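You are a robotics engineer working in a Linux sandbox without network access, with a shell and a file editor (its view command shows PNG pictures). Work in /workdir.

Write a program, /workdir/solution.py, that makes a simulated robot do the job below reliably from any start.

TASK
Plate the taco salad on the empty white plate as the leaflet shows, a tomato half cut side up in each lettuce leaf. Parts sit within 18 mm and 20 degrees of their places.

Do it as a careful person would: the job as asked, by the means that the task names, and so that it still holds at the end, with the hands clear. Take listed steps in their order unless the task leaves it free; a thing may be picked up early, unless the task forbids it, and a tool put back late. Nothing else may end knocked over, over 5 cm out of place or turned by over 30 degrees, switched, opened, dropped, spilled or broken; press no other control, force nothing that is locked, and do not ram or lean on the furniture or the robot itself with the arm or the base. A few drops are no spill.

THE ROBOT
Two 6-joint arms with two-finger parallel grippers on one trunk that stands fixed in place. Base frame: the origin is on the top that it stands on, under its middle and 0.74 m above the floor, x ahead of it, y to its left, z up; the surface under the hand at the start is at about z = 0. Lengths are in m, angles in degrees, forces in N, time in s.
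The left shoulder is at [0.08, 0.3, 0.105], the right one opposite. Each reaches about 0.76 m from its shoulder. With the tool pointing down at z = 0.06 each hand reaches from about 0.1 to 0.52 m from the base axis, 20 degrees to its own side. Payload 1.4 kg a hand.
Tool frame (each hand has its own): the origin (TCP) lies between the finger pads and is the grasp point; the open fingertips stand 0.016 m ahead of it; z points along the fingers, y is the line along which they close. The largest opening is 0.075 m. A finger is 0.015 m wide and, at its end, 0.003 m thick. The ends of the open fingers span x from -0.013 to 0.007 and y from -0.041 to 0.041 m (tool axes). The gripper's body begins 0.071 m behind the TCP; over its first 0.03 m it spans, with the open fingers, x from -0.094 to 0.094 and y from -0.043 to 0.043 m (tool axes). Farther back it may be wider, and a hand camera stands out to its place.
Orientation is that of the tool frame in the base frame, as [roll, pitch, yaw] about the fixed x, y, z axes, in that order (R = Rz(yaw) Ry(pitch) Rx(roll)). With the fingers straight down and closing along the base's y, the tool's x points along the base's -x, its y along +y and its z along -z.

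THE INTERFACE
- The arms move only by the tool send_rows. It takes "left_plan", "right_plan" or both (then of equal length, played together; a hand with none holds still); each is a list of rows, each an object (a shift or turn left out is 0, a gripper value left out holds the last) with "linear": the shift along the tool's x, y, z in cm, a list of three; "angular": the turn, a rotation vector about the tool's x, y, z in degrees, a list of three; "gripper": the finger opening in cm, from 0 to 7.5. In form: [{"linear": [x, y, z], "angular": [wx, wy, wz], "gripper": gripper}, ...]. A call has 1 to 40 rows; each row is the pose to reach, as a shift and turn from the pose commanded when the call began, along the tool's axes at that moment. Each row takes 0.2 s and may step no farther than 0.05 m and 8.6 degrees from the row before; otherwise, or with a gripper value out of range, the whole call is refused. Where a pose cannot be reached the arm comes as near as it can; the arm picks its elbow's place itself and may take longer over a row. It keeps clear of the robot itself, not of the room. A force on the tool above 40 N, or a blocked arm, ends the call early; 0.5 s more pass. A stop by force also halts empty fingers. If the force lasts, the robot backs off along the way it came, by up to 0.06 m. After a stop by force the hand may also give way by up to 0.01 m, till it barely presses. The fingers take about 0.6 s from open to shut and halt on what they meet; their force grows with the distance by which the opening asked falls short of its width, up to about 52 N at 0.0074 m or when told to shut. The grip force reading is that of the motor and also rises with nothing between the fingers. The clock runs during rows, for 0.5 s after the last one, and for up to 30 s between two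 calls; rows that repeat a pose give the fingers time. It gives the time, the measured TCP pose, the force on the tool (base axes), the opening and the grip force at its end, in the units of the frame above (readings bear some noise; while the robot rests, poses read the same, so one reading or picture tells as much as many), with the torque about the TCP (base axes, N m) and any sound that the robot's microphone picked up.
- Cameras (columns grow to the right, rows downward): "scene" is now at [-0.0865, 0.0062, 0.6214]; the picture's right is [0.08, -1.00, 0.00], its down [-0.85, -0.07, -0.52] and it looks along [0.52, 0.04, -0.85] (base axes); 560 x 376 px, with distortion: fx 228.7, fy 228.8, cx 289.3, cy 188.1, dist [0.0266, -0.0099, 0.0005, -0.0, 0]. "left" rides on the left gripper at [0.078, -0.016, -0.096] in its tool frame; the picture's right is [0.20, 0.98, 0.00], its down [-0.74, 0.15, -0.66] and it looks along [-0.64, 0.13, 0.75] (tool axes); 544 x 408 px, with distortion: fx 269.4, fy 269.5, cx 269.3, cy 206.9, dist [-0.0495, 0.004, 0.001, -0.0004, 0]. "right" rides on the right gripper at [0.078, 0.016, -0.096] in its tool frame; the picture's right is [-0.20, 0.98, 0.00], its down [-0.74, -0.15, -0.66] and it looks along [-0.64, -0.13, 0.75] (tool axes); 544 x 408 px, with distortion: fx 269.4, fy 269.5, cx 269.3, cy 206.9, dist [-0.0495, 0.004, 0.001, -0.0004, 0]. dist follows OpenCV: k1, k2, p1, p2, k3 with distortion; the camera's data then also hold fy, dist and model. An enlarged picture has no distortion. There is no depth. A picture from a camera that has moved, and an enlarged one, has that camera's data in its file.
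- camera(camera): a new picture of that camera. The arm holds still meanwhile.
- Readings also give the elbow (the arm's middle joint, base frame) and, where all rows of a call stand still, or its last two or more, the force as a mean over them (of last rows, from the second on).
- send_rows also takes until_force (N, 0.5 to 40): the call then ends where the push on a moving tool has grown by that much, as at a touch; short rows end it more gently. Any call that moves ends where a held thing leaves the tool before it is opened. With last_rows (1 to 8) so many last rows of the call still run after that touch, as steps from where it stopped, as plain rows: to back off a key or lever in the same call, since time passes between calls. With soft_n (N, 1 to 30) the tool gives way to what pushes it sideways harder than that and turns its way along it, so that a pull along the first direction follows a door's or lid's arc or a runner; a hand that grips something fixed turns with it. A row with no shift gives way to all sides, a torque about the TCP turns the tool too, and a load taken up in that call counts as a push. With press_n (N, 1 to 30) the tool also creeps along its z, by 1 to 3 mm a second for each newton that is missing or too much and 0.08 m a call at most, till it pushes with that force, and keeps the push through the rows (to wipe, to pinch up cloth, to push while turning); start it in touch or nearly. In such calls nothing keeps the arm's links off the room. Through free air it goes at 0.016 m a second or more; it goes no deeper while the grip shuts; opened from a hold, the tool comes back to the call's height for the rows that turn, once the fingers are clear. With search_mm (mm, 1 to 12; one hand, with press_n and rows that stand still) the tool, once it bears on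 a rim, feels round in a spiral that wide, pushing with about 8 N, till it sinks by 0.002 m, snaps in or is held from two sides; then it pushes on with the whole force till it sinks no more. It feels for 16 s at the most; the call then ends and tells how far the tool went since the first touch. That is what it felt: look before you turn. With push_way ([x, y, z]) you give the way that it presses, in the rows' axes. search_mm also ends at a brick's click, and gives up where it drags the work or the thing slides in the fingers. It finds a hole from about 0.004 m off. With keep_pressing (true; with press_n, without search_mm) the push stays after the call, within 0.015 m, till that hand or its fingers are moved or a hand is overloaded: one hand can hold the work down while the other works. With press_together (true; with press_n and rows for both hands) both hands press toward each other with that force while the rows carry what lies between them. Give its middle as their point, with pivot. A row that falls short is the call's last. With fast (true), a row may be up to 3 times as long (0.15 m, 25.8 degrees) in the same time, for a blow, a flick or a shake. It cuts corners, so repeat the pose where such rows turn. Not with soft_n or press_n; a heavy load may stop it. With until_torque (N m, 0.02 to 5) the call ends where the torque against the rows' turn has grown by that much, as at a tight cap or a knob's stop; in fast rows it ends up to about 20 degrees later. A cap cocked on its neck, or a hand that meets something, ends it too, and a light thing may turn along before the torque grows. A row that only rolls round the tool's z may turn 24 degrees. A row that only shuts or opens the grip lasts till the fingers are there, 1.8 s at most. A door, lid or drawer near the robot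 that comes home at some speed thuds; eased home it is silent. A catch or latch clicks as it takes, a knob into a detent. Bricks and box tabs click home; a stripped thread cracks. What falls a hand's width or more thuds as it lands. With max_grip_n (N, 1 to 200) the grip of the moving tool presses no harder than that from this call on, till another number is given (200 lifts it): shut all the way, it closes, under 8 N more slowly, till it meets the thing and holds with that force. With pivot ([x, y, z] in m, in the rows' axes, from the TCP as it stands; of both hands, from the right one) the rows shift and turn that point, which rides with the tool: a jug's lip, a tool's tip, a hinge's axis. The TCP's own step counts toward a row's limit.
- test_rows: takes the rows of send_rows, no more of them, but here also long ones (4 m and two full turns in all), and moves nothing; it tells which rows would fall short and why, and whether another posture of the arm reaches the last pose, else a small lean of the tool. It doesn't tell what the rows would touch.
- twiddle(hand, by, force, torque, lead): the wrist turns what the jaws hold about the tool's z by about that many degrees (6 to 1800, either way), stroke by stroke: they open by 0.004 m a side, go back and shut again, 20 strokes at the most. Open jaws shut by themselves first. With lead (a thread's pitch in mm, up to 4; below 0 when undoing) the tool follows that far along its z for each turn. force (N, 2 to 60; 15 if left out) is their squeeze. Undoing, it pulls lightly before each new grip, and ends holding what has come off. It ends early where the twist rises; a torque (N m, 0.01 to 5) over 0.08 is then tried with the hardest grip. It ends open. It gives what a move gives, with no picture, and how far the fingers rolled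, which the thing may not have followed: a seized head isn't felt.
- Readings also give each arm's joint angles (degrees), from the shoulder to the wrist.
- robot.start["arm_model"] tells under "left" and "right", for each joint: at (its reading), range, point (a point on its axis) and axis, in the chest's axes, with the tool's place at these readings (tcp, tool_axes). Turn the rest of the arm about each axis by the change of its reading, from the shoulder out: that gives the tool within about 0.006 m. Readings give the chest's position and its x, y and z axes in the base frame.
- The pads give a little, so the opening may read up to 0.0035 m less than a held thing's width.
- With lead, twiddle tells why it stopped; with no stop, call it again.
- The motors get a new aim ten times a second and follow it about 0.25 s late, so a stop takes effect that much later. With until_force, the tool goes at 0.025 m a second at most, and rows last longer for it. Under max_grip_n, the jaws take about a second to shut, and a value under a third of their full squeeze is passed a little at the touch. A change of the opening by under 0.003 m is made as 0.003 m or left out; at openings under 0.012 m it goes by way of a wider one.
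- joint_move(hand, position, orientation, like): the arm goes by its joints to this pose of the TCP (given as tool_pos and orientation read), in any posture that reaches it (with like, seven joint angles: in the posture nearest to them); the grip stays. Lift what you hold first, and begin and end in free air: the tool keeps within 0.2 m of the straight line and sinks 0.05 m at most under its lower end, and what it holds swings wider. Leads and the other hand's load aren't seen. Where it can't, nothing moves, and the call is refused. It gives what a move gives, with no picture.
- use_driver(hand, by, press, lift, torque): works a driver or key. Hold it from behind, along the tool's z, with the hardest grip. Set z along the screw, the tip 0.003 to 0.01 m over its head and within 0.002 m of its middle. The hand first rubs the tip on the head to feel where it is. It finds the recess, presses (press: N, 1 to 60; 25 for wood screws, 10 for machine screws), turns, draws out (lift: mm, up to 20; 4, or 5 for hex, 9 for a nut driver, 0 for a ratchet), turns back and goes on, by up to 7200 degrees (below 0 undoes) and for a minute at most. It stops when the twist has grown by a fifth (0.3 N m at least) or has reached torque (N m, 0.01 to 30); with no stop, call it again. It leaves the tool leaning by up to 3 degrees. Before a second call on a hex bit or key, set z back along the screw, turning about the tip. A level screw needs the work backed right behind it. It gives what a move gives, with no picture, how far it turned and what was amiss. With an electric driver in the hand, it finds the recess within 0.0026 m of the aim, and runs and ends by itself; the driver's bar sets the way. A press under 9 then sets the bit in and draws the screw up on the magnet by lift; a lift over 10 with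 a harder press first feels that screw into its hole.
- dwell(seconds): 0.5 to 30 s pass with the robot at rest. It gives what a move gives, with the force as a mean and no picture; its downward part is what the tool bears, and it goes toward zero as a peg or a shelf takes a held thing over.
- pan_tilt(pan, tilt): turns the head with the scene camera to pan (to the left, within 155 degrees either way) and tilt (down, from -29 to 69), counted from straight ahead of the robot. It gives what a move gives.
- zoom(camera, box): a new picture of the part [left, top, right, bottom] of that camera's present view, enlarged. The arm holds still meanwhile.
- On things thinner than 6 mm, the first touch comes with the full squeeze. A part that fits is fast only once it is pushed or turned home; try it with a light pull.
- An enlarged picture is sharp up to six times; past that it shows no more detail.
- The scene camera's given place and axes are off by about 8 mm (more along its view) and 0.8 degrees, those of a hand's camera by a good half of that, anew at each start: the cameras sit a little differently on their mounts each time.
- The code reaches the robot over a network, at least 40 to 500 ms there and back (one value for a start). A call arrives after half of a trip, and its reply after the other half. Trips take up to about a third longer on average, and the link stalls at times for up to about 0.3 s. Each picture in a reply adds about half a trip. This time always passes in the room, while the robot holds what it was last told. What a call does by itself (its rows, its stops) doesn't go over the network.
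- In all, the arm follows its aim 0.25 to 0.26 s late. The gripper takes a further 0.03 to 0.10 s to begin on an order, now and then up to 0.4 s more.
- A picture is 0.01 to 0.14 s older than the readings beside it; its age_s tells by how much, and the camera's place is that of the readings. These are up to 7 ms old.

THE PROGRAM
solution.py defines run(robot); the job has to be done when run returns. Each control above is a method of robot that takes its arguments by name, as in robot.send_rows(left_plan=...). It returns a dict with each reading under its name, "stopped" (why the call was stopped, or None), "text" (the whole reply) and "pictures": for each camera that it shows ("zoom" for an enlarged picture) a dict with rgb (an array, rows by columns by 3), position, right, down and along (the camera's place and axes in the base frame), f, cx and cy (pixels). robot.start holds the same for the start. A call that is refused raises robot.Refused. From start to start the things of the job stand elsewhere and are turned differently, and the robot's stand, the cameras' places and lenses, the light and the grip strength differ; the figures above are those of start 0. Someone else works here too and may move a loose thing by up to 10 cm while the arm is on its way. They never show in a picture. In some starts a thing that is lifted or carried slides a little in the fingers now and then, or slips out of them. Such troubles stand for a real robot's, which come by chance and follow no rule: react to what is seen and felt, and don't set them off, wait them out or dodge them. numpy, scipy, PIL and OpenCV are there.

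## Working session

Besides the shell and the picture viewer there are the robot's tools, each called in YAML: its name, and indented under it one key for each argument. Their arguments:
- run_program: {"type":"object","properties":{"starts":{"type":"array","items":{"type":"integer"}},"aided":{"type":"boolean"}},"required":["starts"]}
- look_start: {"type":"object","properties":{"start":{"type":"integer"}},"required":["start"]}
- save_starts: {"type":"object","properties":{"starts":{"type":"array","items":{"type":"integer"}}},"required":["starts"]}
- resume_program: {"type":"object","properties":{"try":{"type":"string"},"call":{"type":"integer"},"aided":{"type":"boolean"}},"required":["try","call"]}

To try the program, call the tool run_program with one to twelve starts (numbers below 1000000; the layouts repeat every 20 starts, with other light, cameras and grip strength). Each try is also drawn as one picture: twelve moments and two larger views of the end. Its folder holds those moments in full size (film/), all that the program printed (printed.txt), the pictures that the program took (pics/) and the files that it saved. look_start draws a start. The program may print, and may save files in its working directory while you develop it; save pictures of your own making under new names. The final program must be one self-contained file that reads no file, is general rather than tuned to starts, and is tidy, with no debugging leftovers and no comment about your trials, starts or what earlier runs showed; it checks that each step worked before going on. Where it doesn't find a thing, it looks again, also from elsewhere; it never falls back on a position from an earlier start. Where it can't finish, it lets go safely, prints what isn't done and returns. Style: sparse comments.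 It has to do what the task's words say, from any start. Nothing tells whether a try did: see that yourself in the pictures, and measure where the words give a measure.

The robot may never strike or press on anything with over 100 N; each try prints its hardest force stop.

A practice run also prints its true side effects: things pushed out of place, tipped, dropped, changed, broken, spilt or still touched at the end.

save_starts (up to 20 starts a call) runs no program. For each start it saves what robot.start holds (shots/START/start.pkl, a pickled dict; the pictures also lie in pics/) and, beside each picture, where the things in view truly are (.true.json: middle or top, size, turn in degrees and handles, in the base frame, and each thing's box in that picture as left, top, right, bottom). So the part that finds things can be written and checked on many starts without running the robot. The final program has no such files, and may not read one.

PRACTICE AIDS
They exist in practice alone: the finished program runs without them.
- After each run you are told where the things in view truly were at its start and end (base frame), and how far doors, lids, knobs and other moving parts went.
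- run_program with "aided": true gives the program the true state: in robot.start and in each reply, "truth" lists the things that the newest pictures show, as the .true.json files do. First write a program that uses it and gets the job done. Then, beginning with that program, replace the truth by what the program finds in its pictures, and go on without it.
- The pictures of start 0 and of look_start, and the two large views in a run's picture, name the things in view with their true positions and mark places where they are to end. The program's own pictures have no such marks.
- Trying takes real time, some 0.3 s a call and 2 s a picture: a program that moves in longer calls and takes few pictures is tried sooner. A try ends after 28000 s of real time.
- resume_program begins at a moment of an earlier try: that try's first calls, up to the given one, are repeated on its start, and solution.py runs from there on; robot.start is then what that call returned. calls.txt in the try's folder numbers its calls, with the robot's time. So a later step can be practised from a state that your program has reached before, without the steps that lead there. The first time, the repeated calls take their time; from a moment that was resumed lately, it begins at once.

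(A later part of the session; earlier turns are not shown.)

run_program:
  starts: [54,56,53,61,67,70,72,60,62,63,65,68]
  aided: true

```text
start 54: the program ran to its end; ended at 844 s after 521 calls; force stops 0; side effects: none; picture: runs/077_start54/film.png
truly, at the start (base frame, m): serving plate middle [0.39, 0.113, 0.012], turned -138.0 degrees; filled tortilla bowl middle [0.66, 0.354, 0.034], turned -158.0 degrees; salsa pot middle [0.406, 0.377, 0.015], turned 48.0 degrees; sour cream pot middle [0.537, 0.289, 0.022], turned -126.0 degrees; lettuce leaf middle [0.169, 0.037, 0.018], turned 164.0 degrees; vine tomato half middle [0.044, -0.144, 0.01], turned -50.0 degrees; lettuce leaf middle [0.194, -0.087, 0.018], turned 135.0 degrees; vine tomato half middle [0.201, -0.277, 0.01], turned -179.0 degrees; lettuce leaf middle [0.296, -0.136, 0.018], turned -23.0 degrees; vine tomato half middle [0.17, -0.134, 0.015], turned -135.0 degrees; lime wedge middle [0.11, -0.117, 0.019], turned -135.0 degrees; lime wedge middle [0.072, -0.078, 0.019], turned -129.0 degrees; prep board middle [0.606, 0.291, 0.004], turned -142.0 degrees; prep board middle [0.18, -0.103, 0.004], turned -135.0 degrees; plating leaflet middle [0.584, -0.093, 0.133], turned -135.0 degrees; checked tea towel middle [0.78, 0.472, 0.024], its own corners [[0.769, 0.411, 0.001], [0.706, 0.57, 0.001], [0.679, 0.478, 0.001], [0.956, 0.386, 0.001]], 17% lying open
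truly, at the end (base frame, m): serving plate middle [0.39, 0.113, 0.012], turned -138.0 degrees; filled tortilla bowl middle [0.388, 0.111, 0.033], turned -148.0 degrees; salsa pot middle [0.357, 0.196, 0.021], turned 79.0 degrees; sour cream pot middle [0.301, 0.149, 0.021], turned 135.0 degrees; lettuce leaf middle [0.478, 0.147, 0.017], turned 112.0 degrees; vine tomato half middle [0.478, 0.145, 0.017], turned 126.0 degrees; lettuce leaf middle [0.455, 0.04, 0.017], turned 26.0 degrees; vine tomato half middle [0.454, 0.04, 0.017], turned -145.0 degrees; lettuce leaf middle [0.352, 0.026, 0.017], turned 155.0 degrees; vine tomato half middle [0.352, 0.023, 0.017], turned -25.0 degrees; lime wedge middle [0.423, 0.196, 0.018], turned -21.0 degrees; lime wedge middle [0.304, 0.084, 0.018], turned 108.0 degrees
the leaf is not where it was; looking again
the fingers missed the tomato; looking again
no grasp on the tomato is in reach; looking again
no grasp on the tomato is in reach; looking again
The taco salad is plated.
FINAL tries {('leaf', 0): 1.4, ('tomato', 0): 2.4, ('tomato', 68): 1.6} cpu 58
SCORE bow3/-13 lea9/-19 lea5/-1 lea4/-2 tom9 tom6 tom7 sou5 sal2 lim3/-1 lim2/-2

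start 56: the program ran to its end; ended at 703 s after 482 calls; force stops 0; side effects: none; picture: runs/077_start56/film.png
truly, at the start (base frame, m): serving plate middle [0.338, 0.003, 0.012], turned -88.0 degrees; filled tortilla bowl middle [0.459, 0.319, 0.034], turned 67.0 degrees; salsa pot middle [0.169, 0.222, 0.015], turned -171.0 degrees; sour cream pot middle [0.207, 0.32, 0.019], turned 19.0 degrees; lettuce leaf middle [0.274, -0.236, 0.018], turned -90.0 degrees; vine tomato half middle [0.274, -0.415, 0.01], turned -171.0 degrees; lettuce leaf middle [0.356, -0.242, 0.018], turned -95.0 degrees; vine tomato half middle [0.366, -0.394, 0.015], turned 15.0 degrees; lettuce leaf middle [0.478, -0.339, 0.018], turned -86.0 degrees; vine tomato half middle [0.458, -0.194, 0.015], turned -156.0 degrees; lime wedge middle [0.309, -0.354, 0.019], turned -94.0 degrees; lime wedge middle [0.175, -0.247, 0.012], turned -87.0 degrees; prep board middle [0.35, 0.275, 0.004], turned -90.0 degrees; prep board middle [0.352, -0.296, 0.004], turned -94.0 degrees; checked tea towel middle [0.367, 0.535, 0.024], its own corners [[0.404, 0.484, 0.001], [0.246, 0.552, 0.001], [0.293, 0.468, 0.001], [0.553, 0.599, 0.001]], 17% lying open; plating leaflet middle [0.627, -0.067, 0.133], turned -88.0 degrees
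truly, at the end (base frame, m): serving plate middle [0.338, 0.003, 0.012], turned -88.0 degrees; filled tortilla bowl middle [0.341, 0.008, 0.033], turned -92.0 degrees; salsa pot middle [0.256, 0.038, 0.021], turned 2.0 degrees; sour cream pot middle [0.254, -0.033, 0.021], turned -62.0 degrees; lettuce leaf middle [0.429, 0.002, 0.017], turned -90.0 degrees; vine tomato half middle [0.381, 0.088, 0.017], turned 6.0 degrees; lettuce leaf middle [0.372, -0.085, 0.017], turned -159.0 degrees; vine tomato half middle [0.43, 0.002, 0.017], turned 9.0 degrees; lettuce leaf middle [0.378, 0.091, 0.017], turned -23.0 degrees; vine tomato half middle [0.371, -0.086, 0.017], turned -97.0 degrees; lime wedge middle [0.304, 0.084, 0.018], turned 23.0 degrees; lime wedge middle [0.298, -0.08, 0.018], turned 154.0 degrees; checked tea towel middle [0.367, 0.535, 0.024], its own corners [[0.404, 0.484, 0.001], [0.246, 0.552, 0.001], [0.293, 0.468, 0.001], [0.553, 0.599, 0.001]], 17% lying open
the leaf is not where it was; looking again
The taco salad is plated.
FINAL tries {('leaf', 68): 1.6} cpu 46
SCORE bow6/-2 lea1/0 lea7/-1 lea4/-1 tom1 tom9 tom5 sou1 sal2 lim5/-2 lim2/-1

start 53: the program ran to its end; ended at 871 s after 461 calls; force stops 0; side effects: none; picture: runs/077_start53/film.png
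truly, at the start (base frame, m): serving plate middle [0.286, 0.154, 0.012], turned -92.0 degrees; filled tortilla bowl middle [0.443, 0.448, 0.033], turned -85.0 degrees; salsa pot middle [0.198, 0.358, 0.022], turned 83.0 degrees; sour cream pot middle [0.262, 0.369, 0.022], turned -84.0 degrees; lettuce leaf middle [0.174, -0.079, 0.018], turned 151.0 degrees; vine tomato half middle [0.414, -0.194, 0.015], turned 105.0 degrees; lettuce leaf middle [0.3, -0.09, 0.018], turned -91.0 degrees; vine tomato half middle [0.404, -0.252, 0.015], turned 6.0 degrees; lettuce leaf middle [0.33, -0.266, 0.016], turned 106.0 degrees; vine tomato half middle [0.315, -0.175, 0.015], turned -90.0 degrees; lime wedge middle [0.261, -0.205, 0.019], turned -90.0 degrees; lime wedge middle [0.206, -0.205, 0.019], turned -84.0 degrees; prep board middle [0.305, 0.418, 0.004], turned -90.0 degrees; prep board middle [0.3, -0.145, 0.004], turned -90.0 degrees; plating leaflet middle [0.565, 0.116, 0.133], turned -93.0 degrees; checked tea towel middle [0.317, 0.685, 0.024], its own corners [[0.354, 0.634, 0.001], [0.196, 0.702, 0.001], [0.243, 0.618, 0.001], [0.503, 0.749, 0.001]], 17% lying open
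truly, at the end (base frame, m): serving plate middle [0.286, 0.154, 0.012], turned -92.0 degrees; filled tortilla bowl middle [0.288, 0.158, 0.033], turned -88.0 degrees; salsa pot middle [0.2, 0.191, 0.021], turned -32.0 degrees; sour cream pot middle [0.203, 0.116, 0.021], turned 45.0 degrees; lettuce leaf middle [0.319, 0.246, 0.017], turned 159.0 degrees; vine tomato half middle [0.381, 0.144, 0.017], turned 175.0 degrees; lettuce leaf middle [0.325, 0.07, 0.017], turned -153.0 degrees; vine tomato half middle [0.319, 0.249, 0.017], turned 122.0 degrees; lettuce leaf middle [0.378, 0.15, 0.017], turned 95.0 degrees; vine tomato half middle [0.321, 0.07, 0.017], turned 90.0 degrees; lime wedge middle [0.247, 0.061, 0.018], turned 159.0 degrees; lime wedge middle [0.246, 0.238, 0.018], turned 26.0 degrees; checked tea towel middle [0.317, 0.685, 0.024], its own corners [[0.354, 0.634, 0.001], [0.196, 0.702, 0.001], [0.243, 0.618, 0.001], [0.503, 0.749, 0.001]], 17% lying open; prep board middle [0.305, 0.418, 0.004], turned -90.0 degrees
The taco salad is plated.
FINAL tries {} cpu 44
SCORE bow4/2 lea4/5 lea8/1 lea5/5 tom11 tom11 tom1 sou1 sal3 lim2/1 lim11/4

start 61: the program ran to its end; ended at 882 s after 500 calls; force stops 0; side effects: none; picture: runs/077_start61/film.png
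truly, at the start (base frame, m): serving plate middle [0.36, 0.0, 0.012], turned -90.0 degrees; filled tortilla bowl middle [0.417, 0.368, 0.034], turned -163.0 degrees; salsa pot middle [0.209, 0.302, 0.02], turned -145.0 degrees; sour cream pot middle [0.304, 0.259, 0.022], turned 75.0 degrees; lettuce leaf middle [0.2, -0.22, 0.014], turned -49.0 degrees; vine tomato half middle [0.459, -0.405, 0.015], turned 155.0 degrees; lettuce leaf middle [0.35, -0.24, 0.018], turned -91.0 degrees; vine tomato half middle [0.398, -0.381, 0.015], turned -166.0 degrees; lettuce leaf middle [0.487, -0.32, 0.015], turned -81.0 degrees; vine tomato half middle [0.365, -0.325, 0.015], turned -90.0 degrees; lime wedge middle [0.311, -0.355, 0.019], turned -90.0 degrees; lime wedge middle [0.256, -0.355, 0.019], turned -84.0 degrees; prep board middle [0.349, 0.278, 0.004], turned -88.0 degrees; prep board middle [0.35, -0.295, 0.004], turned -90.0 degrees; checked tea towel middle [0.367, 0.535, 0.024], its own corners [[0.404, 0.484, 0.001], [0.246, 0.552, 0.001], [0.293, 0.468, 0.001], [0.553, 0.599, 0.001]], 17% lying open; plating leaflet middle [0.629, -0.004, 0.133], turned -92.0 degrees
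truly, at the end (base frame, m): serving plate middle [0.36, 0.0, 0.012], turned -90.0 degrees; filled tortilla bowl middle [0.359, -0.008, 0.033], turned -90.0 degrees; salsa pot middle [0.274, 0.035, 0.021], turned 122.0 degrees; sour cream pot middle [0.276, -0.037, 0.021], turned -150.0 degrees; lettuce leaf middle [0.396, 0.086, 0.017], turned -23.0 degrees; vine tomato half middle [0.398, 0.086, 0.017], turned -129.0 degrees; lettuce leaf middle [0.452, -0.002, 0.017], turned -87.0 degrees; vine tomato half middle [0.455, -0.01, 0.017], turned -87.0 degrees; lettuce leaf middle [0.396, -0.089, 0.017], turned -159.0 degrees; vine tomato half middle [0.395, -0.092, 0.017], turned -41.0 degrees; lime wedge middle [0.327, 0.084, 0.018], turned 23.0 degrees; lime wedge middle [0.324, -0.083, 0.018], turned 156.0 degrees; checked tea towel middle [0.367, 0.535, 0.024], its own corners [[0.404, 0.484, 0.001], [0.246, 0.552, 0.001], [0.293, 0.468, 0.001], [0.553, 0.599, 0.001]], 17% lying open
  STOP 130 stopped in row 1 (left hand): the held thing left the tool; the commanded pose is now the measured one
The taco salad is plated.
FINAL tries {('leaf', -68): 1.4} cpu 44
SCORE bow8/0 lea2/3 lea3/-1 lea5/-1 tom11 tom4 tom8 sou1 sal4 lim6/-2 lim3/1

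start 67: the program ran to its end; ended at 767 s after 497 calls; force stops 0; side effects: none; picture: runs/077_start67/film.png
truly, at the start (base frame, m): serving plate middle [0.341, 0.055, 0.012], turned -85.0 degrees; filled tortilla bowl middle [0.444, 0.404, 0.034], turned 55.0 degrees; salsa pot middle [0.171, 0.352, 0.015], turned -179.0 degrees; sour cream pot middle [0.246, 0.298, 0.022], turned 31.0 degrees; lettuce leaf middle [0.201, -0.167, 0.014], turned 138.0 degrees; vine tomato half middle [0.488, -0.364, 0.008], turned 77.0 degrees; lettuce leaf middle [0.312, -0.183, 0.018], turned 140.0 degrees; vine tomato half middle [0.378, -0.326, 0.015], turned 93.0 degrees; lettuce leaf middle [0.474, -0.245, 0.018], turned -156.0 degrees; vine tomato half middle [0.367, -0.273, 0.015], turned -90.0 degrees; lime wedge middle [0.313, -0.303, 0.019], turned -90.0 degrees; lime wedge middle [0.258, -0.303, 0.019], turned -84.0 degrees; prep board middle [0.36, 0.329, 0.004], turned -91.0 degrees; prep board middle [0.351, -0.243, 0.004], turned -90.0 degrees; checked tea towel middle [0.367, 0.585, 0.024], its own corners [[0.404, 0.534, 0.001], [0.246, 0.602, 0.001], [0.293, 0.518, 0.001], [0.553, 0.649, 0.001]], 17% lying open; plating leaflet middle [0.627, 0.04, 0.133], turned -93.0 degrees
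truly, at the end (base frame, m): serving plate middle [0.341, 0.055, 0.012], turned -85.0 degrees; filled tortilla bowl middle [0.341, 0.058, 0.033], turned -89.0 degrees; salsa pot middle [0.256, 0.088, 0.021], turned -43.0 degrees; sour cream pot middle [0.261, 0.018, 0.021], turned -117.0 degrees; lettuce leaf middle [0.438, 0.056, 0.017], turned 92.0 degrees; vine tomato half middle [0.377, 0.148, 0.017], turned -110.0 degrees; lettuce leaf middle [0.38, -0.024, 0.017], turned 22.0 degrees; vine tomato half middle [0.441, 0.056, 0.017], turned -174.0 degrees; lettuce leaf middle [0.376, 0.145, 0.017], turned -21.0 degrees; vine tomato half middle [0.381, -0.024, 0.017], turned -47.0 degrees; lime wedge middle [0.304, 0.139, 0.018], turned 24.0 degrees; lime wedge middle [0.305, -0.024, 0.018], turned 157.0 degrees; checked tea towel middle [0.367, 0.585, 0.024], its own corners [[0.404, 0.534, 0.001], [0.246, 0.602, 0.001], [0.293, 0.518, 0.001], [0.553, 0.649, 0.001]], 17% lying open
  STOP 120 stopped in row 1 (left hand): the held thing left the tool; the commanded pose is now the measured one
  STOP 249 stopped in row 1 (right hand): the held thing left the tool; the commanded pose is now the measured one
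the fingers missed the tomato; looking again
the plate is not where it was; looking again
The taco salad is plated.
FINAL tries {('tomato', 68): 2.0, ('sour cream', -156): 2.0} cpu 44
SCORE bow3/1 lea6/2 lea6/1 lea7/0 tom9 tom9 tom8 sou3 sal4 lim2/-1 lim4/2

start 70: the program ran to its end; ended at 792 s after 500 calls; force stops 0; side effects: none; picture: runs/077_start70/film.png
truly, at the start (base frame, m): serving plate middle [0.36, 0.1, 0.012], turned -90.0 degrees; filled tortilla bowl middle [0.399, 0.455, 0.034], turned 82.0 degrees; salsa pot middle [0.279, 0.343, 0.022], turned 16.0 degrees; sour cream pot middle [0.203, 0.326, 0.015], turned 33.0 degrees; lettuce leaf middle [0.267, -0.14, 0.018], turned -86.0 degrees; vine tomato half middle [0.489, -0.311, 0.008], turned -54.0 degrees; lettuce leaf middle [0.35, -0.14, 0.018], turned -91.0 degrees; vine tomato half middle [0.398, -0.218, 0.015], turned 89.0 degrees; lettuce leaf middle [0.435, -0.114, 0.018], turned -99.0 degrees; vine tomato half middle [0.352, -0.321, 0.01], turned -108.0 degrees; lime wedge middle [0.311, -0.255, 0.019], turned -90.0 degrees; lime wedge middle [0.172, -0.078, 0.012], turned 29.0 degrees; prep board middle [0.353, 0.396, 0.004], turned -79.0 degrees; prep board middle [0.35, -0.195, 0.004], turned -90.0 degrees; plating leaflet middle [0.625, 0.1, 0.133], turned -90.0 degrees; checked tea towel middle [0.367, 0.635, 0.024], its own corners [[0.404, 0.584, 0.001], [0.246, 0.652, 0.001], [0.293, 0.568, 0.001], [0.553, 0.699, 0.001]], 17% lying open
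truly, at the end (base frame, m): serving plate middle [0.36, 0.1, 0.012], turned -90.0 degrees; filled tortilla bowl middle [0.364, 0.102, 0.033], turned -85.0 degrees; salsa pot middle [0.273, 0.136, 0.021], turned -45.0 degrees; sour cream pot middle [0.278, 0.06, 0.021], turned 174.0 degrees; lettuce leaf middle [0.455, 0.102, 0.017], turned -88.0 degrees; vine tomato half middle [0.398, 0.19, 0.017], turned -96.0 degrees; lettuce leaf middle [0.397, 0.19, 0.017], turned -23.0 degrees; vine tomato half middle [0.393, 0.01, 0.017], turned 118.0 degrees; lettuce leaf middle [0.394, 0.011, 0.017], turned -159.0 degrees; vine tomato half middle [0.455, 0.101, 0.017], turned -1.0 degrees; lime wedge middle [0.32, 0.184, 0.018], turned 27.0 degrees; lime wedge middle [0.323, 0.011, 0.018], turned 155.0 degrees; checked tea towel middle [0.367, 0.635, 0.024], its own corners [[0.404, 0.584, 0.001], [0.246, 0.652, 0.001], [0.293, 0.568, 0.001], [0.553, 0.699, 0.001]], 17% lying open; prep board middle [0.353, 0.396, 0.004], turned -79.0 degrees
The taco salad is plated.
FINAL tries {} cpu 46
SCORE bow4/5 lea4/2 lea6/-1 lea5/-1 tom4 tom7 tom6 sou3 sal4 lim2/2 lim7/0

start 72: the program ran to its end; ended at 671 s after 454 calls; force stops 0; side effects: none; picture: runs/077_start72/film.png
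truly, at the start (base frame, m): serving plate middle [0.344, 0.01, 0.012], turned -92.0 degrees; filled tortilla bowl middle [0.493, 0.336, 0.033], turned 88.0 degrees; salsa pot middle [0.311, 0.32, 0.022], turned -52.0 degrees; sour cream pot middle [0.302, 0.226, 0.022], turned 43.0 degrees; lettuce leaf middle [0.24, -0.22, 0.018], turned 163.0 degrees; vine tomato half middle [0.476, -0.385, 0.015], turned 121.0 degrees; lettuce leaf middle [0.35, -0.24, 0.018], turned -91.0 degrees; vine tomato half middle [0.405, -0.42, 0.01], turned 15.0 degrees; lettuce leaf middle [0.46, -0.207, 0.018], turned 126.0 degrees; vine tomato half middle [0.336, -0.417, 0.011], turned 8.0 degrees; lime wedge middle [0.311, -0.355, 0.019], turned -90.0 degrees; lime wedge middle [0.256, -0.355, 0.019], turned -84.0 degrees; prep board middle [0.354, 0.281, 0.004], turned -92.0 degrees; prep board middle [0.35, -0.295, 0.004], turned -90.0 degrees; checked tea towel middle [0.367, 0.535, 0.024], its own corners [[0.404, 0.484, 0.001], [0.246, 0.552, 0.001], [0.293, 0.468, 0.001], [0.553, 0.599, 0.001]], 17% lying open; plating leaflet middle [0.625, 0.0, 0.133], turned -90.0 degrees
truly, at the end (base frame, m): serving plate middle [0.344, 0.01, 0.012], turned -92.0 degrees; filled tortilla bowl middle [0.346, 0.014, 0.033], turned -91.0 degrees; salsa pot middle [0.256, 0.049, 0.021], turned -123.0 degrees; sour cream pot middle [0.26, -0.027, 0.021], turned -107.0 degrees; lettuce leaf middle [0.381, 0.1, 0.017], turned -23.0 degrees; vine tomato half middle [0.383, -0.068, 0.017], turned 80.0 degrees; lettuce leaf middle [0.435, 0.012, 0.017], turned -88.0 degrees; vine tomato half middle [0.436, 0.014, 0.017], turned 110.0 degrees; lettuce leaf middle [0.381, -0.07, 0.017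], turned -158.0 degrees; vine tomato half middle [0.378, 0.1, 0.017], turned 170.0 degrees; lime wedge middle [0.306, 0.092, 0.018], turned 26.0 degrees; lime wedge middle [0.307, -0.07, 0.018], turned 155.0 degrees; checked tea towel middle [0.367, 0.535, 0.024], its own corners [[0.404, 0.484, 0.001], [0.246, 0.552, 0.001], [0.293, 0.468, 0.001], [0.553, 0.599, 0.001]], 17% lying open
The taco salad is plated.
FINAL tries {} cpu 45
SCORE bow4/-1 lea2/2 lea6/-1 lea5/0 tom4 tom6 tom8 sou1 sal5 lim1/1 lim3/0

start 60: the program ran to its end; ended at 762 s after 496 calls; force stops 0; side effects: none; picture: runs/077_start60/film.png
truly, at the start (base frame, m): serving plate middle [0.356, -0.005, 0.012], turned -93.0 degrees; filled tortilla bowl middle [0.444, 0.346, 0.034], turned -146.0 degrees; salsa pot middle [0.308, 0.285, 0.022], turned 76.0 degrees; sour cream pot middle [0.167, 0.245, 0.015], turned -65.0 degrees; lettuce leaf middle [0.235, -0.225, 0.018], turned 86.0 degrees; vine tomato half middle [0.488, -0.391, 0.011], turned 99.0 degrees; lettuce leaf middle [0.3, -0.225, 0.018], turned -93.0 degrees; vine tomato half middle [0.413, -0.346, 0.015], turned 135.0 degrees; lettuce leaf middle [0.433, -0.24, 0.018], turned -96.0 degrees; vine tomato half middle [0.273, -0.417, 0.011], turned 110.0 degrees; lime wedge middle [0.311, -0.355, 0.019], turned -90.0 degrees; lime wedge middle [0.256, -0.355, 0.019], turned -84.0 degrees; prep board middle [0.352, 0.29, 0.004], turned -96.0 degrees; prep board middle [0.35, -0.295, 0.004], turned -90.0 degrees; checked tea towel middle [0.367, 0.535, 0.024], its own corners [[0.404, 0.484, 0.001], [0.246, 0.552, 0.001], [0.293, 0.468, 0.001], [0.553, 0.599, 0.001]], 17% lying open; plating leaflet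 middle [0.625, 0.0, 0.133], turned -90.0 degrees
truly, at the end (base frame, m): serving plate middle [0.356, -0.005, 0.012], turned -93.0 degrees; filled tortilla bowl middle [0.358, -0.001, 0.033], turned -88.0 degrees; salsa pot middle [0.269, 0.036, 0.021], turned 64.0 degrees; sour cream pot middle [0.271, -0.041, 0.021], turned 135.0 degrees; lettuce leaf middle [0.393, 0.081, 0.017], turned 156.0 degrees; vine tomato half middle [0.395, 0.076, 0.018], turned -171.0 degrees; lettuce leaf middle [0.45, -0.005, 0.017], turned -90.0 degrees; vine tomato half middle [0.391, -0.091, 0.017], turned -96.0 degrees; lettuce leaf middle [0.39, -0.089, 0.017], turned -159.0 degrees; vine tomato half middle [0.447, -0.005, 0.017], turned -162.0 degrees; lime wedge middle [0.323, 0.079, 0.018], turned 24.0 degrees; lime wedge middle [0.317, -0.086, 0.018], turned 154.0 degrees; checked tea towel middle [0.367, 0.535, 0.024], its own corners [[0.404, 0.484, 0.001], [0.246, 0.552, 0.001], [0.293, 0.468, 0.001], [0.553, 0.599, 0.001]], 17% lying open
  STOP 85 stopped in row 2 (left hand): the held thing left the tool; the commanded pose is now the measured one
  STOP 212 stopped in row 1 (left hand): the held thing left the tool; the commanded pose is now the measured one
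the tomato is not where it was; looking again
The taco salad is plated.
FINAL tries {('tomato', 68): 2.2, ('tomato', -68): 1.4} cpu 53
SCORE bow4/2 lea3/0 lea3/-2 lea0/-1 tom0 tom6t14 tom2 sou2 sal6 lim6/-1 lim2/-1

start 62: the program ran to its end; ended at 895 s after 464 calls; force stops 0; side effects: none; picture: runs/077_start62/film.png
truly, at the start (base frame, m): serving plate middle [0.322, 0.01, 0.012], turned -89.0 degrees; filled tortilla bowl middle [0.476, 0.364, 0.034], turned 172.0 degrees; salsa pot middle [0.255, 0.32, 0.022], turned 162.0 degrees; sour cream pot middle [0.263, 0.237, 0.022], turned -111.0 degrees; lettuce leaf middle [0.267, -0.24, 0.018], turned -86.0 degrees; vine tomato half middle [0.459, -0.42, 0.01], turned -119.0 degrees; lettuce leaf middle [0.35, -0.24, 0.018], turned -91.0 degrees; vine tomato half middle [0.405, -0.375, 0.015], turned -90.0 degrees; lettuce leaf middle [0.455, -0.235, 0.018], turned 31.0 degrees; vine tomato half middle [0.467, -0.338, 0.015], turned 28.0 degrees; lime wedge middle [0.173, -0.238, 0.012], turned 116.0 degrees; lime wedge middle [0.256, -0.355, 0.019], turned -84.0 degrees; prep board middle [0.377, 0.291, 0.004], turned -87.0 degrees; prep board middle [0.35, -0.295, 0.004], turned -90.0 degrees; checked tea towel middle [0.367, 0.535, 0.024], its own corners [[0.404, 0.484, 0.001], [0.246, 0.552, 0.001], [0.293, 0.468, 0.001], [0.553, 0.599, 0.001]], 17% lying open; plating leaflet middle [0.628, 0.004, 0.133], turned -90.0 degrees
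truly, at the end (base frame, m): serving plate middle [0.322, 0.01, 0.012], turned -89.0 degrees; filled tortilla bowl middle [0.323, 0.003, 0.033], turned -94.0 degrees; salsa pot middle [0.239, 0.047, 0.021], turned 113.0 degrees; sour cream pot middle [0.24, -0.028, 0.021], turned 83.0 degrees; lettuce leaf middle [0.36, 0.096, 0.017], turned -30.0 degrees; vine tomato half middle [0.356, 0.1, 0.017], turned -124.0 degrees; lettuce leaf middle [0.354, -0.078, 0.017], turned -159.0 degrees; vine tomato half middle [0.417, 0.001, 0.017], turned 28.0 degrees; lettuce leaf middle [0.415, 0.006, 0.017], turned 85.0 degrees; vine tomato half middle [0.348, -0.079, 0.017], turned 73.0 degrees; lime wedge middle [0.285, -0.072, 0.018], turned 156.0 degrees; lime wedge middle [0.293, 0.095, 0.018], turned 23.0 degrees; checked tea towel middle [0.367, 0.535, 0.024], its own corners [[0.404, 0.484, 0.001], [0.246, 0.552, 0.001], [0.293, 0.468, 0.001], [0.553, 0.599, 0.001]], 17% lying open
  STOP 63 stopped in row 1 (left hand): the held thing left the tool; the commanded pose is now the measured one
  STOP 122 stopped in row 1 (right hand): the held thing left the tool; the commanded pose is now the measured one
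The taco salad is plated.
FINAL tries {('tomato', 68): 2.0} cpu 45
SCORE bow7/-4 lea4/-5 lea4/-8 lea4/-1 tom10 tom6 tom9 sou2 sal0 lim10/-2 lim2/1

start 63: the program ran to its end; ended at 868 s after 464 calls; force stops 0; side effects: none; picture: runs/077_start63/film.png
truly, at the start (base frame, m): serving plate middle [0.344, 0.111, 0.012], turned -89.0 degrees; filled tortilla bowl middle [0.438, 0.355, 0.034], turned -172.0 degrees; salsa pot middle [0.314, 0.37, 0.022], turned -120.0 degrees; sour cream pot middle [0.212, 0.329, 0.02], turned 1.0 degrees; lettuce leaf middle [0.249, -0.151, 0.018], turned -84.0 degrees; vine tomato half middle [0.469, -0.242, 0.015], turned -73.0 degrees; lettuce leaf middle [0.35, -0.14, 0.018], turned -91.0 degrees; vine tomato half middle [0.262, -0.287, 0.015], turned 65.0 degrees; lettuce leaf middle [0.435, -0.107, 0.018], turned -112.0 degrees; vine tomato half middle [0.374, -0.309, 0.015], turned -13.0 degrees; lime wedge middle [0.311, -0.255, 0.019], turned -90.0 degrees; lime wedge middle [0.176, -0.094, 0.012], turned 147.0 degrees; prep board middle [0.35, 0.375, 0.004], turned -90.0 degrees; prep board middle [0.35, -0.195, 0.004], turned -90.0 degrees; plating leaflet middle [0.62, 0.096, 0.133], turned -91.0 degrees; checked tea towel middle [0.367, 0.635, 0.024], its own corners [[0.404, 0.584, 0.001], [0.246, 0.652, 0.001], [0.293, 0.568, 0.001], [0.553, 0.699, 0.001]], 17% lying open
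truly, at the end (base frame, m): serving plate middle [0.344, 0.111, 0.012], turned -89.0 degrees; filled tortilla bowl middle [0.345, 0.109, 0.033], turned -92.0 degrees; salsa pot middle [0.257, 0.148, 0.021], turned 154.0 degrees; sour cream pot middle [0.261, 0.072, 0.021], turned -66.0 degrees; lettuce leaf middle [0.439, 0.108, 0.017], turned 93.0 degrees; vine tomato half middle [0.375, 0.019, 0.017], turned -99.0 degrees; lettuce leaf middle [0.376, 0.021, 0.017], turned -158.0 degrees; vine tomato half middle [0.381, 0.199, 0.017], turned -72.0 degrees; lettuce leaf middle [0.381, 0.199, 0.017], turned 155.0 degrees; vine tomato half middle [0.44, 0.105, 0.017], turned -65.0 degrees; lime wedge middle [0.305, 0.196, 0.018], turned 26.0 degrees; lime wedge middle [0.304, 0.029, 0.018], turned 155.0 degrees; checked tea towel middle [0.367, 0.635, 0.024], its own corners [[0.404, 0.584, 0.001], [0.246, 0.652, 0.001], [0.293, 0.568, 0.001], [0.553, 0.699, 0.001]], 17% lying open
The taco salad is plated.
FINAL tries {} cpu 44
SCORE bow2/-2 lea5/3 lea5/-3 lea6/0 tom8 tom5 tom8 sou2 sal4 lim3/1 lim2/0

start 65: the program ran to its end; ended at 610 s after 410 calls; force stops 0; side effects: none; picture: runs/077_start65/film.png
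truly, at the start (base frame, m): serving plate middle [0.303, 0.099, 0.012], turned 173.0 degrees; filled tortilla bowl middle [0.444, 0.371, 0.034], turned -4.0 degrees; salsa pot middle [0.318, 0.32, 0.022], turned 16.0 degrees; sour cream pot middle [0.21, 0.354, 0.02], turned 154.0 degrees; lettuce leaf middle [0.256, -0.145, 0.018], turned -169.0 degrees; vine tomato half middle [0.461, -0.257, 0.015], turned 78.0 degrees; lettuce leaf middle [0.347, -0.252, 0.018], turned -4.0 degrees; vine tomato half middle [0.337, -0.32, 0.01], turned -75.0 degrees; lettuce leaf middle [0.475, -0.195, 0.018], turned 172.0 degrees; vine tomato half middle [0.457, -0.318, 0.011], turned 35.0 degrees; lime wedge middle [0.171, -0.126, 0.012], turned 72.0 degrees; lime wedge middle [0.256, -0.255, 0.019], turned -84.0 degrees; prep board middle [0.35, 0.375, 0.004], turned -90.0 degrees; prep board middle [0.35, -0.195, 0.004], turned -90.0 degrees; plating leaflet middle [0.626, 0.088, 0.133], turned -88.0 degrees; checked tea towel middle [0.367, 0.635, 0.024], its own corners [[0.404, 0.584, 0.001], [0.246, 0.652, 0.001], [0.293, 0.568, 0.001], [0.553, 0.699, 0.001]], 17% lying open
truly, at the end (base frame, m): serving plate middle [0.303, 0.099, 0.012], turned 173.0 degrees; filled tortilla bowl middle [0.301, 0.103, 0.033], turned -92.0 degrees; salsa pot middle [0.218, 0.137, 0.021], turned 0.0 degrees; sour cream pot middle [0.22, 0.062, 0.021], turned 4.0 degrees; lettuce leaf middle [0.34, 0.01, 0.017], turned 20.0 degrees; vine tomato half middle [0.338, 0.01, 0.017], turned 178.0 degrees; lettuce leaf middle [0.345, 0.187, 0.017], turned 159.0 degrees; vine tomato half middle [0.393, 0.096, 0.017], turned -3.0 degrees; lettuce leaf middle [0.396, 0.097, 0.017],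 turned -91.0 degrees; vine tomato half middle [0.347, 0.184, 0.017], turned -164.0 degrees; lime wedge middle [0.262, 0.016, 0.018], turned 153.0 degrees; lime wedge middle [0.27, 0.181, 0.018], turned 21.0 degrees; checked tea towel middle [0.367, 0.635, 0.024], its own corners [[0.404, 0.584, 0.001], [0.246, 0.652, 0.001], [0.293, 0.568, 0.001], [0.553, 0.699, 0.001]], 17% lying open; prep board middle [0.35, 0.375, 0.004], turned -90.0 degrees
  STOP 97 stopped in row 1 (left hand): the held thing left the tool; the commanded pose is now the measured one
The taco salad is plated.
FINAL tries {} cpu 49
SCORE bow4/-2 lea3/-1 lea9/1 lea5/-2 tom3 tom10 tom5 sou0 sal2 lim5/-4 lim3/-2

start 68: the program ran to its end; ended at 712 s after 487 calls; force stops 0; side effects: none; picture: runs/077_start68/film.png
truly, at the start (base frame, m): serving plate middle [0.36, 0.1, 0.012], turned -90.0 degrees; filled tortilla bowl middle [0.436, 0.359, 0.034], turned 9.0 degrees; salsa pot middle [0.325, 0.321, 0.022], turned 89.0 degrees; lettuce leaf middle [0.267, -0.14, 0.018], turned -86.0 degrees; vine tomato half middle [0.257, -0.319, 0.01], turned -175.0 degrees; lettuce leaf middle [0.35, -0.14, 0.018], turned -91.0 degrees; vine tomato half middle [0.309, -0.32, 0.01], turned 62.0 degrees; lettuce leaf middle [0.474, -0.115, 0.018], turned 109.0 degrees; vine tomato half middle [0.471, -0.266, 0.015], turned -54.0 degrees; lime wedge middle [0.311, -0.255, 0.019], turned -90.0 degrees; lime wedge middle [0.256, -0.255, 0.019], turned -84.0 degrees; prep board middle [0.366, 0.401, 0.004], turned -80.0 degrees; prep board middle [0.35, -0.195, 0.004], turned -90.0 degrees; plating leaflet middle [0.628, 0.086, 0.133], turned -89.0 degrees; checked tea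 towel middle [0.367, 0.635, 0.024], its own corners [[0.404, 0.584, 0.001], [0.246, 0.652, 0.001], [0.293, 0.568, 0.001], [0.553, 0.699, 0.001]], 17% lying open
truly, at the end (base frame, m): serving plate middle [0.36, 0.1, 0.012], turned -90.0 degrees; filled tortilla bowl middle [0.359, 0.102, 0.033], turned -97.0 degrees; salsa pot middle [0.275, 0.139, 0.021], turned 75.0 degrees; sour cream pot middle [0.273, 0.064, 0.021], turned -163.0 degrees; lettuce leaf middle [0.454, 0.099, 0.017], turned -92.0 degrees; vine tomato half middle [0.393, 0.188, 0.017], turned 169.0 degrees; lettuce leaf middle [0.394, 0.189, 0.017], turned -22.0 degrees; vine tomato half middle [0.451, 0.099, 0.017], turned 153.0 degrees; lettuce leaf middle [0.39, 0.017, 0.017], turned -159.0 degrees; vine tomato half middle [0.387, 0.017, 0.017], turned -104.0 degrees; lime wedge middle [0.324, 0.184, 0.018], turned 25.0 degrees; lime wedge middle [0.32, 0.019, 0.018], turned 155.0 degrees; checked tea towel middle [0.367, 0.635, 0.024], its own corners [[0.404, 0.584, 0.001], [0.246, 0.652, 0.001], [0.293, 0.568, 0.001], [0.553, 0.699, 0.001]], 17% lying open
The taco salad is plated.
FINAL tries {('lime', -115): 1.4} cpu 48
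SCORE bow2/-7 lea3/-2 lea5/0 lea4/-1 tom1 tom4 tom7 sou4 sal3 lim3/0 lim2/0
```

```bash
cd /workdir; cut -c1-190 runs/077_start54/log.txt
```

```text
calibration [-1.3 -0.2  9.4 -1.1 -2.9 -0.7] [(array([0.7, 0.3, 0. , 1. , 2.6, 0.5]), array([-7.7, -2.9,  1.1])), (array([ 0.2,  0.1,  0.7, -0.1,  0. , -1.6]), array([-1.2,  2.4,  2.1]))] 7.5
facing -46.66653505558137 -46.2 plate [387.5 112.8   0. ]
SURVEY 57 11  worst lime 0.72 
options [(6.4, None, 'l', False), (11.4, None, 'l', True)]
  hover bowl True (0.50 1.00) shift [-9.5  4.1  4.3] z 7.2 tilt 0 | err [-0.6 -0.9  0.2] yaw -1 ttilt 0 z 0.034
  narrowed 0.0071 2.2
  canted 0.0074 2.6
  canted 0.0076 4.2
  shut True 0.0076 4.2 tilt 26 opening 29 elbow 66
  detour 8 1.15 0.47
  in hand 0.52 [1.6 0.9 0.5] [ 0.2 -0.4 -1.8] 0.0076 3.7 | err [-0.1 -3.8  0.6] yaw -1 ttilt 2 z 0.072
  rim [41, 41] 42 [-0.9  1.6 -5.4]
  set down 1.5 tilt 26 lean 0 off [ 0. -0.  0.] elbow 103
  rim [85, 85] 84 [-4.5 -4.2 -8.7]
  put (0.49 1.00) [-14.7  -2.2  -3.5] yaw -2 tilt 0 | err [-14.7  -3.2  -3.5] yaw -2 ttilt 0 z 0.033
SURVEY 88 11  worst lime 0.78 bow1/3
options [(2.7, -68, 'r', False), (2.8, -68, 'l', False)]
  hover leaf True (0.48 1.00) shift [ 5.2 -6.9 -1.6] z 5.5 tilt 0 | err [-4.5 -4.9 -2. ] yaw 0 ttilt 0 z 0.018
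  shut True 0.0444 2.3 tilt 8 opening 68 elbow 118
  in hand 0.35 [-0.2  1.1  0.2] [ 3.5  1.6 -0.1] 0.0444 2.1 | err [-6.1  3.4 -1.5] yaw 1 ttilt 6 z 0.058
  rim [48, 48] 52 [ 0.2 -3.7  0.2]
  set down 1.5 tilt 11 lean 0 off [-1.5 -3.2  0. ] elbow 88
  rim [72, 72] 72 [ 0.7 -0.7 -1.2]
  put (0.49 1.00) [-2.4 -4.  -0.6] yaw -1 tilt 0 | err [-6.4 -0.8 -1.1] yaw -0 ttilt 0 z 0.017
SURVEY 120 11  worst lime 0.81 bow1/3 lea2/4
options [(4.1, 68, 'l', False), (4.3, 0, 'l', False)]
  hover leaf True (0.49 1.00) shift [-4.  -9.   3.1] z 4.9 tilt 0 | err [-6.6 -3.8 -2.6] yaw -1 ttilt 0 z 0.018
  touch 44.6 1.1
  shut True 0.0442 2.8 tilt 13 opening 68 elbow 127
  detour 33 5.02 1.76
  in hand 0.3 [-0.4 -0.1 -0.1] [ 3.3  0.8 -1.3] 0.0442 2.3 | err [-4.6 -3.3 -8.2] yaw -1 ttilt 6 z 0.101
  rim [39, 39] 38 [0.7 0.4 8.2]
  set down 1.3 tilt 9 lean 6 off [3.3 1.3 2. ] elbow 52
  rim [59, 59] 59 [ 0.5 -1.1 -1.6]
  put (0.39 1.00) [3.7 1.2 0.4] yaw 0 tilt 0 | err [-2.6 -1.8 -0.1] yaw 0 ttilt 0 z 0.017
SURVEY 153 11  worst lime 0.82 bow1/4 lea2/3 lea2/4
options [(5.4, 0, 'r', False), (5.6, 0, 'l', False)]
  hover leaf False (1.12 0.01) shift [0. 0. 0.] z 7.3 tilt 0 | err [-57.4  77.4  -0.2] yaw -2 ttilt 0 z 0.018
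the leaf is not where it was; looking again
SURVEY 167 11  worst lime 0.77 bow1/4 lea2/3 lea2/4
options [(4.7, 0, 'r', False), (5.5, 0, 'l', False)]
  hover leaf True (0.44 1.00) shift [ 4.9 -8.6 -1.5] z 5.9 tilt 0 | err [-5.1 -5.7 -1.6] yaw 0 ttilt 0 z 0.018
  shut True 0.0444 2.3 tilt 13 opening 68 elbow 125
  detour 16 0.63 0.4
  in hand 0.29 [-0.5  2.   0.1] [ 1.1  2.3 -1.1] 0.0444 1.8 | err [-6.6  2.3 -1.2] yaw 2 ttilt 8 z 0.056
  rim [32, 31] 46 [-0.6 -5.  -1.4]
  set down 2.2 tilt 21 lean 6 off [-0.1 -3.5  2.2] elbow 51
  rim [73, 72] 73 [2.2 2.1 1.4]
  put (0.37 1.00) [ 1.  -0.3 -1. ] yaw 0 tilt 0 | err [-3.7 -1.6 -1.5] yaw -1 ttilt 0 z 0.017
SURVEY 198 11  worst lime 0.76 bow1/4 lea1/4 lea2/3 lea2/4
options [(2.1, -68, 'r', False), (2.1, -68, 'l', False)]
  hover tomato True (0.04 1.00) shift [ 3.6 -1.4 -0.9] z 6.4 tilt 0 | err [-5.7  3.2 -0.3] yaw 60 ttilt 0 z 0.015
  shut True 0.0294 2.6 tilt 0 opening 52 elbow 139
  in hand 0.24 [ 1.  -0.8  0.9] [-0.   0.3 -0. ] 0.0294 1.6 | err [-5.1  1.1 -0. ] yaw 60 ttilt 3 z 0.067
  rim [109, 110] 109 [ 1.1 -1.   1.1]
  set down 0.6 tilt 0 lean 0 off [0. 0. 0.] elbow 54
  miss [ 0.6 -1.   3.2] [-1.3 -1.7  3.4] then [-1.2 -1.7  3.1]
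  rim [115, 115] 115 [ 0.2  0.4 -0.5]
  put (0.11 1.00) [ 1.8 -2.  -1.7] yaw -30 tilt 0 | err [-3.   1.4 -1.3] yaw 60 ttilt 0 z 0.017
SURVEY 233 11  worst lime 0.64 bow2/4 lea1/5 lea2/3 lea2/4 tom4/2
options [(4.0, 0, 'l', False), (4.2, 68, 'l', False)]
  refused 0.4 25
  refused 0.4 17
  refused 1.2 11
  refused 3.8 0
  refused 4.0 26
  refused 4.7 11
  hover tomato True (0.35 1.00) shift [  1.4 -18.1   5.6] z 5.2 tilt 0 | err [ -8.4 -12.3   3.6] yaw -71 ttilt 17 z 0.01
  SHORT ["left hand out of reach, approached as far as the arm can: row 5 (row 5: the arm would meet the robot's body; short by 0.005 m and 0.0 degrees)"]
  shut False 0.052 0.1 tilt 22 opening 52 elbow 90
the fingers missed the tomato; looking again
SURVEY 257 11  worst lime 0.65 bow2/4 lea1/5 lea2/3 lea2/4 tom3/2
options [(4.3, 0, 'r', False), (6.6, 0, 'r', False)]
  refused 0.6 21
  hover tomato True (0.10 1.00) shift [ 3.6 -4.4  2.8] z 2.4 tilt 15 | err [-5.7  1.9  0.8] yaw 79 ttilt 17 z 0.01
  refused 0.6 24
  refused 2.2 14
  hover tomato True (0.03 1.00) shift [ 0.9  0.9 -0.1] z 2.3 tilt 16 | err [-8.5  7.2  0.7] yaw 86 ttilt 17 z 0.01
  refused 0.9 26
  refused 5.9 22
  refused 7.1 -4
  refused 7.2 39
  refused 8.9 18
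  refused 10.8 5
  refused 13.3 24
  refused 14.0 9
no grasp on the tomato is in reach; looking again
SURVEY 283 11  worst lime 0.69 bow2/4 lea1/5 lea2/3 lea2/4 tom3/2
options [(6.7, 0, 'r', False), (10.2, 0, 'l', False)]
  hover tomato True (0.03 1.00) shift [ 0.8  0.7 -1.5] z -1.1 tilt 39 | err [-11.5   5.1  -1.7] yaw -8 ttilt 41 z 0.01
  shut True 0.0294 2.2 tilt 8 opening 52 elbow 146
  in hand 0.82 [-1.1 -0.3 -0.7] [ 0.1  0.2 -0.3] 0.0294 2.3 | err [-3.6 -1.4 -0.7] yaw -4 ttilt 30 z 0.054
  rim [87, 87] 105 [-0.9  1.4  1.4]
  set down 4.6 tilt 8 lean 28 off [0.  0.  0.6] elbow 45
  rim [99, 99] 101 [-1.4  1.2  0.1]
  put (0.07 1.00) [ 0.  -3.1 -1. ] yaw 79 tilt 0 | err [-5.4  0.7 -0.6] yaw -2 ttilt 0 z 0.017
SURVEY 315 11  worst lime 0.65 bow2/4 lea8/4 lea2/3 lea2/4 tom5/3 tom3/2
options [(11.0, 68, 'l', False), (15.1, 68, 'l', True)]
  refused 6.8 10
  refused 7.1 41
  refused 8.9 35
  refused 11.9 19
  refused 12.6 22
  refused 15.0 34
  refused 15.9 -1
  refused 22.0 15
no grasp on the tomato is in reach; looking again
SURVEY 327 11  worst lime 0.66 bow2/4 lea8/4 lea2/3 lea2/4 tom5/3 tom2/4
options [(16.7, 68, 'r', True), (29.7, 68, 'r', False)]
  hover tomato True (0.05 1.00) shift [-2.7 -4.7  4.7] z 4.4 tilt 0 | err [-12.1   1.7   2.8] yaw -70 ttilt 17 z 0.01
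  refused 8.1 3
  refused 16.6 -3
  refused 17.8 -7
  hover tomato True (0.13 1.00) shift [ 1.5  0.  -2.2] z 2.3 tilt 0 | err [-7.9  6.3  0.6] yaw -60 ttilt 17 z 0.01
  miss [0.4 0.3 1.9] [-2.7 -0.9  2.6] then [-1.8 -1.4  2.1]
  touch 38.0 0.5
  touch 36.1 0.2
  touch 33.8 0.0
  touch 32.0 0.0
  touch 29.9 0.1
  shut True 0.0285 3.4 tilt 31 opening 41 elbow 120
  detour 3 0.9 0.41
  in hand 0.24 [ 0.2 -2.4 -0.2] [-0.1 -0.2  0.2] 0.0285 3.9 | err [-7.   1.7  0.7] yaw -67 ttilt 45 z 0.052
  rim [66, 66] 66 [ 4.2 -2.2 -0.3]
  set down 1.6 tilt 6 lean 28 off [0.  0.  0.5] elbow 68
  rim [73, 71] 73 [-1.9  0.8 -0.2]
  put (0.08 1.00) [5.2 7.7 2.3] yaw 35 tilt 0 | err [-3.4  0.2  2.6] yaw -60 ttilt 0 z 0.008
SURVEY 379 11  worst leaf 0.44 bow2/4 lea8/4 lea2/3 lea2/4 tom5/3 tom4/2
options [(2.8, 68, 'l', False), (15.4, 68, 'r', False)]
  hover tomato True (0.12 1.00) shift [-4.6 -7.6  1.6] z 2.3 tilt 0 | err [-8.1 -4.7  2.6] yaw -57 ttilt 0 z 0.008
  touch 29.2 0.7
  shut True 0.0278 4.2 tilt 0 opening 46 elbow 124
  detour 32 5.11 0.86
  in hand 0.11 [ 0.8 -2.   1. ] [-0.2 -0.  -0.1] 0.0278 4.2 | err [-0.4  3.4 -2. ] yaw -59 ttilt 5 z 0.084
  rim [46, 46] 46 [-1.5 -4.2  0.7]
  set down 0.1 tilt 1 lean 0 off [0. 0. 0.] elbow 54
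  rim [53, 53] 53 [-0.3 -0.3  0.1]
  put (0.11 1.00) [ 1.2 -2.7 -2.3] yaw 30 tilt 0 | err [-2.4 -1.6 -1.9] yaw -75 ttilt 0 z 0.017
SURVEY 411 11  worst bowl 0.46 bow2/5 lea8/4 lea2/3 lea2/4 tom5/3 tom2/1 tom3/2
options [(1.5, 156, 'l', False), (2.3, -156, 'l', False)]
  hover salsa True (0.14 1.00) shift [-5.6  7.4 -3.4] z -0.1 tilt 0 | err [-4.3  4.3 -0.1] yaw -15 ttilt 0 z 0.015
  shut True 0.0442 6.6 tilt 0 opening 67 elbow 91
  in hand 0.4 [-0.   1.7 -0.1] [ 0.1  0.5 -0. ] 0.0442 6.4 | err [-1.5 -1.6  0.9] yaw -15 ttilt 1 z 0.047
  rim [34, 23] 35 [-0.8  0.9 -0.5]
  set down 0.0 tilt 1 lean 0 off [0. 0. 0.] elbow 113
  rim [56, 45] 56 [-0.5 -0.1 -0. ]
  put (0.59 0.85) [-0.3  0.2 -1.8] yaw -32 tilt 0 | err [-1.5  1.9 -1.8] yaw -2 ttilt 0 z 0.021
SURVEY 438 11  worst bowl 0.46 bow2/5 lea8/4 lea2/3 lea2/4 tom5/3 tom2/1 tom2/4 sal1/1
options [(2.3, -156, 'l', False), (1002.2, -156, 'r', False)]
  hover sour cream True (0.29 1.00) shift [-6.8  2.4  1.4] z 5.5 tilt 0 | err [-2.1 -1.3 -1.5] yaw -21 ttilt 0 z 0.022
  shut True 0.0442 6.1 tilt 4 opening 67 elbow 55
  detour 24 3.2 0.48
  in hand 0.49 [-0.5  0.2 -0.3] [ 0.2  0.3 -0. ] 0.0442 5.8 | err [0.6 2.7 0.1] yaw -23 ttilt 1 z 0.05
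  rim [85, 85] 90 [-2.9 -2.   0.9]
  set down 0.0 tilt 4 lean 0 off [0. 0. 0.] elbow 110
  miss [-1.5 -1.3 -4.9] [-2.8  2.2  4. ] then [-2.7  1.9  2.9]
  rim [107, 107] 107 [ 0.  -0.2 -0.2]
  put (0.23 1.00) [-3.3  1.3  1. ] yaw -32 tilt 0 | err [-2.3 -0.7  1. ] yaw -10 ttilt 0 z 0.021
SURVEY 465 11  worst leaf 0.45 bow7/4 lea8/4 lea2/2 lea2/4 tom5/3 tom2/2 tom3/2 sou2/2 sal1/1
options [(2.7, -115, 'l', False), (2.7, -115, 'r', False)]
  hover lime True (0.18 1.00) shift [ 2.1 -8.   5. ] z 11.6 tilt 0 | err [-4.8 -1.1  4.6] yaw -0 ttilt 0 z 0.019
  shut True 0.0412 5.9 tilt 10 opening 64 elbow 78
  in hand 0.19 [-1.5  0.5 -1. ] [ 1.  -3.   0.1] 0.0412 5.8 | err [-5.4  0.2 -0.3] yaw 0 ttilt 3 z 0.046
  rim [39, 39] 45 [ 0.7  0.5 -1.9]
  set down 0.4 tilt 13 lean 0 off [0. 0. 0.] elbow 122
  rim [57, 57] 57 [1.  0.4 0.3]
  put (1.55 1.00) [-1.   0.1  0. ] yaw 0 tilt 0 | err [-5.5 -0.6  0. ] yaw 0 ttilt 0 z 0.018
SURVEY 493 11  worst lime 0.62 bow7/4 lea8/5 lea2/2 lea2/4 tom5/3 tom2/2 tom3/2 sou2/2 sal1/1 lim2/6
options [(3.5, 115, 'l', False), (1003.5, 115, 'r', False)]
  hover lime True (0.28 1.00) shift [ 3.3 -2.   4.8] z 11.4 tilt 0 | err [-5.2  3.8  4.4] yaw -0 ttilt 0 z 0.019
  shut True 0.0407 7.8 tilt 0 opening 64 elbow 69
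  detour 33 4.79 1.07
  in hand 0.16 [-0.8  1.6 -0.7] [ 1.4 -0.8  0.3] 0.0407 7.6 | err [-0.2 -1.1 -3.9] yaw -1 ttilt 2 z 0.067
  rim [46, 46] 50 [-1.9  1.4  1.3]
  set down 0.1 tilt 2 lean 0 off [0. 0. 0.] elbow 91
  rim [56, 56] 56 [ 0.2  1.3 -0. ]
  put (0.87 0.99) [ 0.6 -3.2  0.3] yaw 1 tilt 0 | err [-2.9 -2.7  0.3] yaw -0 ttilt 0 z 0.018
SURVEY 520 11  worst lime 0.62 bow7/5 lea8/5 lea2/2 lea2/4 tom5/3 tom2/1 tom3/2 sou2/2 sal1/1 lim3/4 lim2/6
The taco salad is plated.
FINAL tries {('leaf', 0): 1.4, ('tomato', 0): 2.4, ('tomato', 68): 1.6} cpu 58
SCORE bow3/-13 lea9/-19 lea5/-1 lea4/-2 tom9 tom6 tom7 sou5 sal2 lim3/-1 lim2/-2
```

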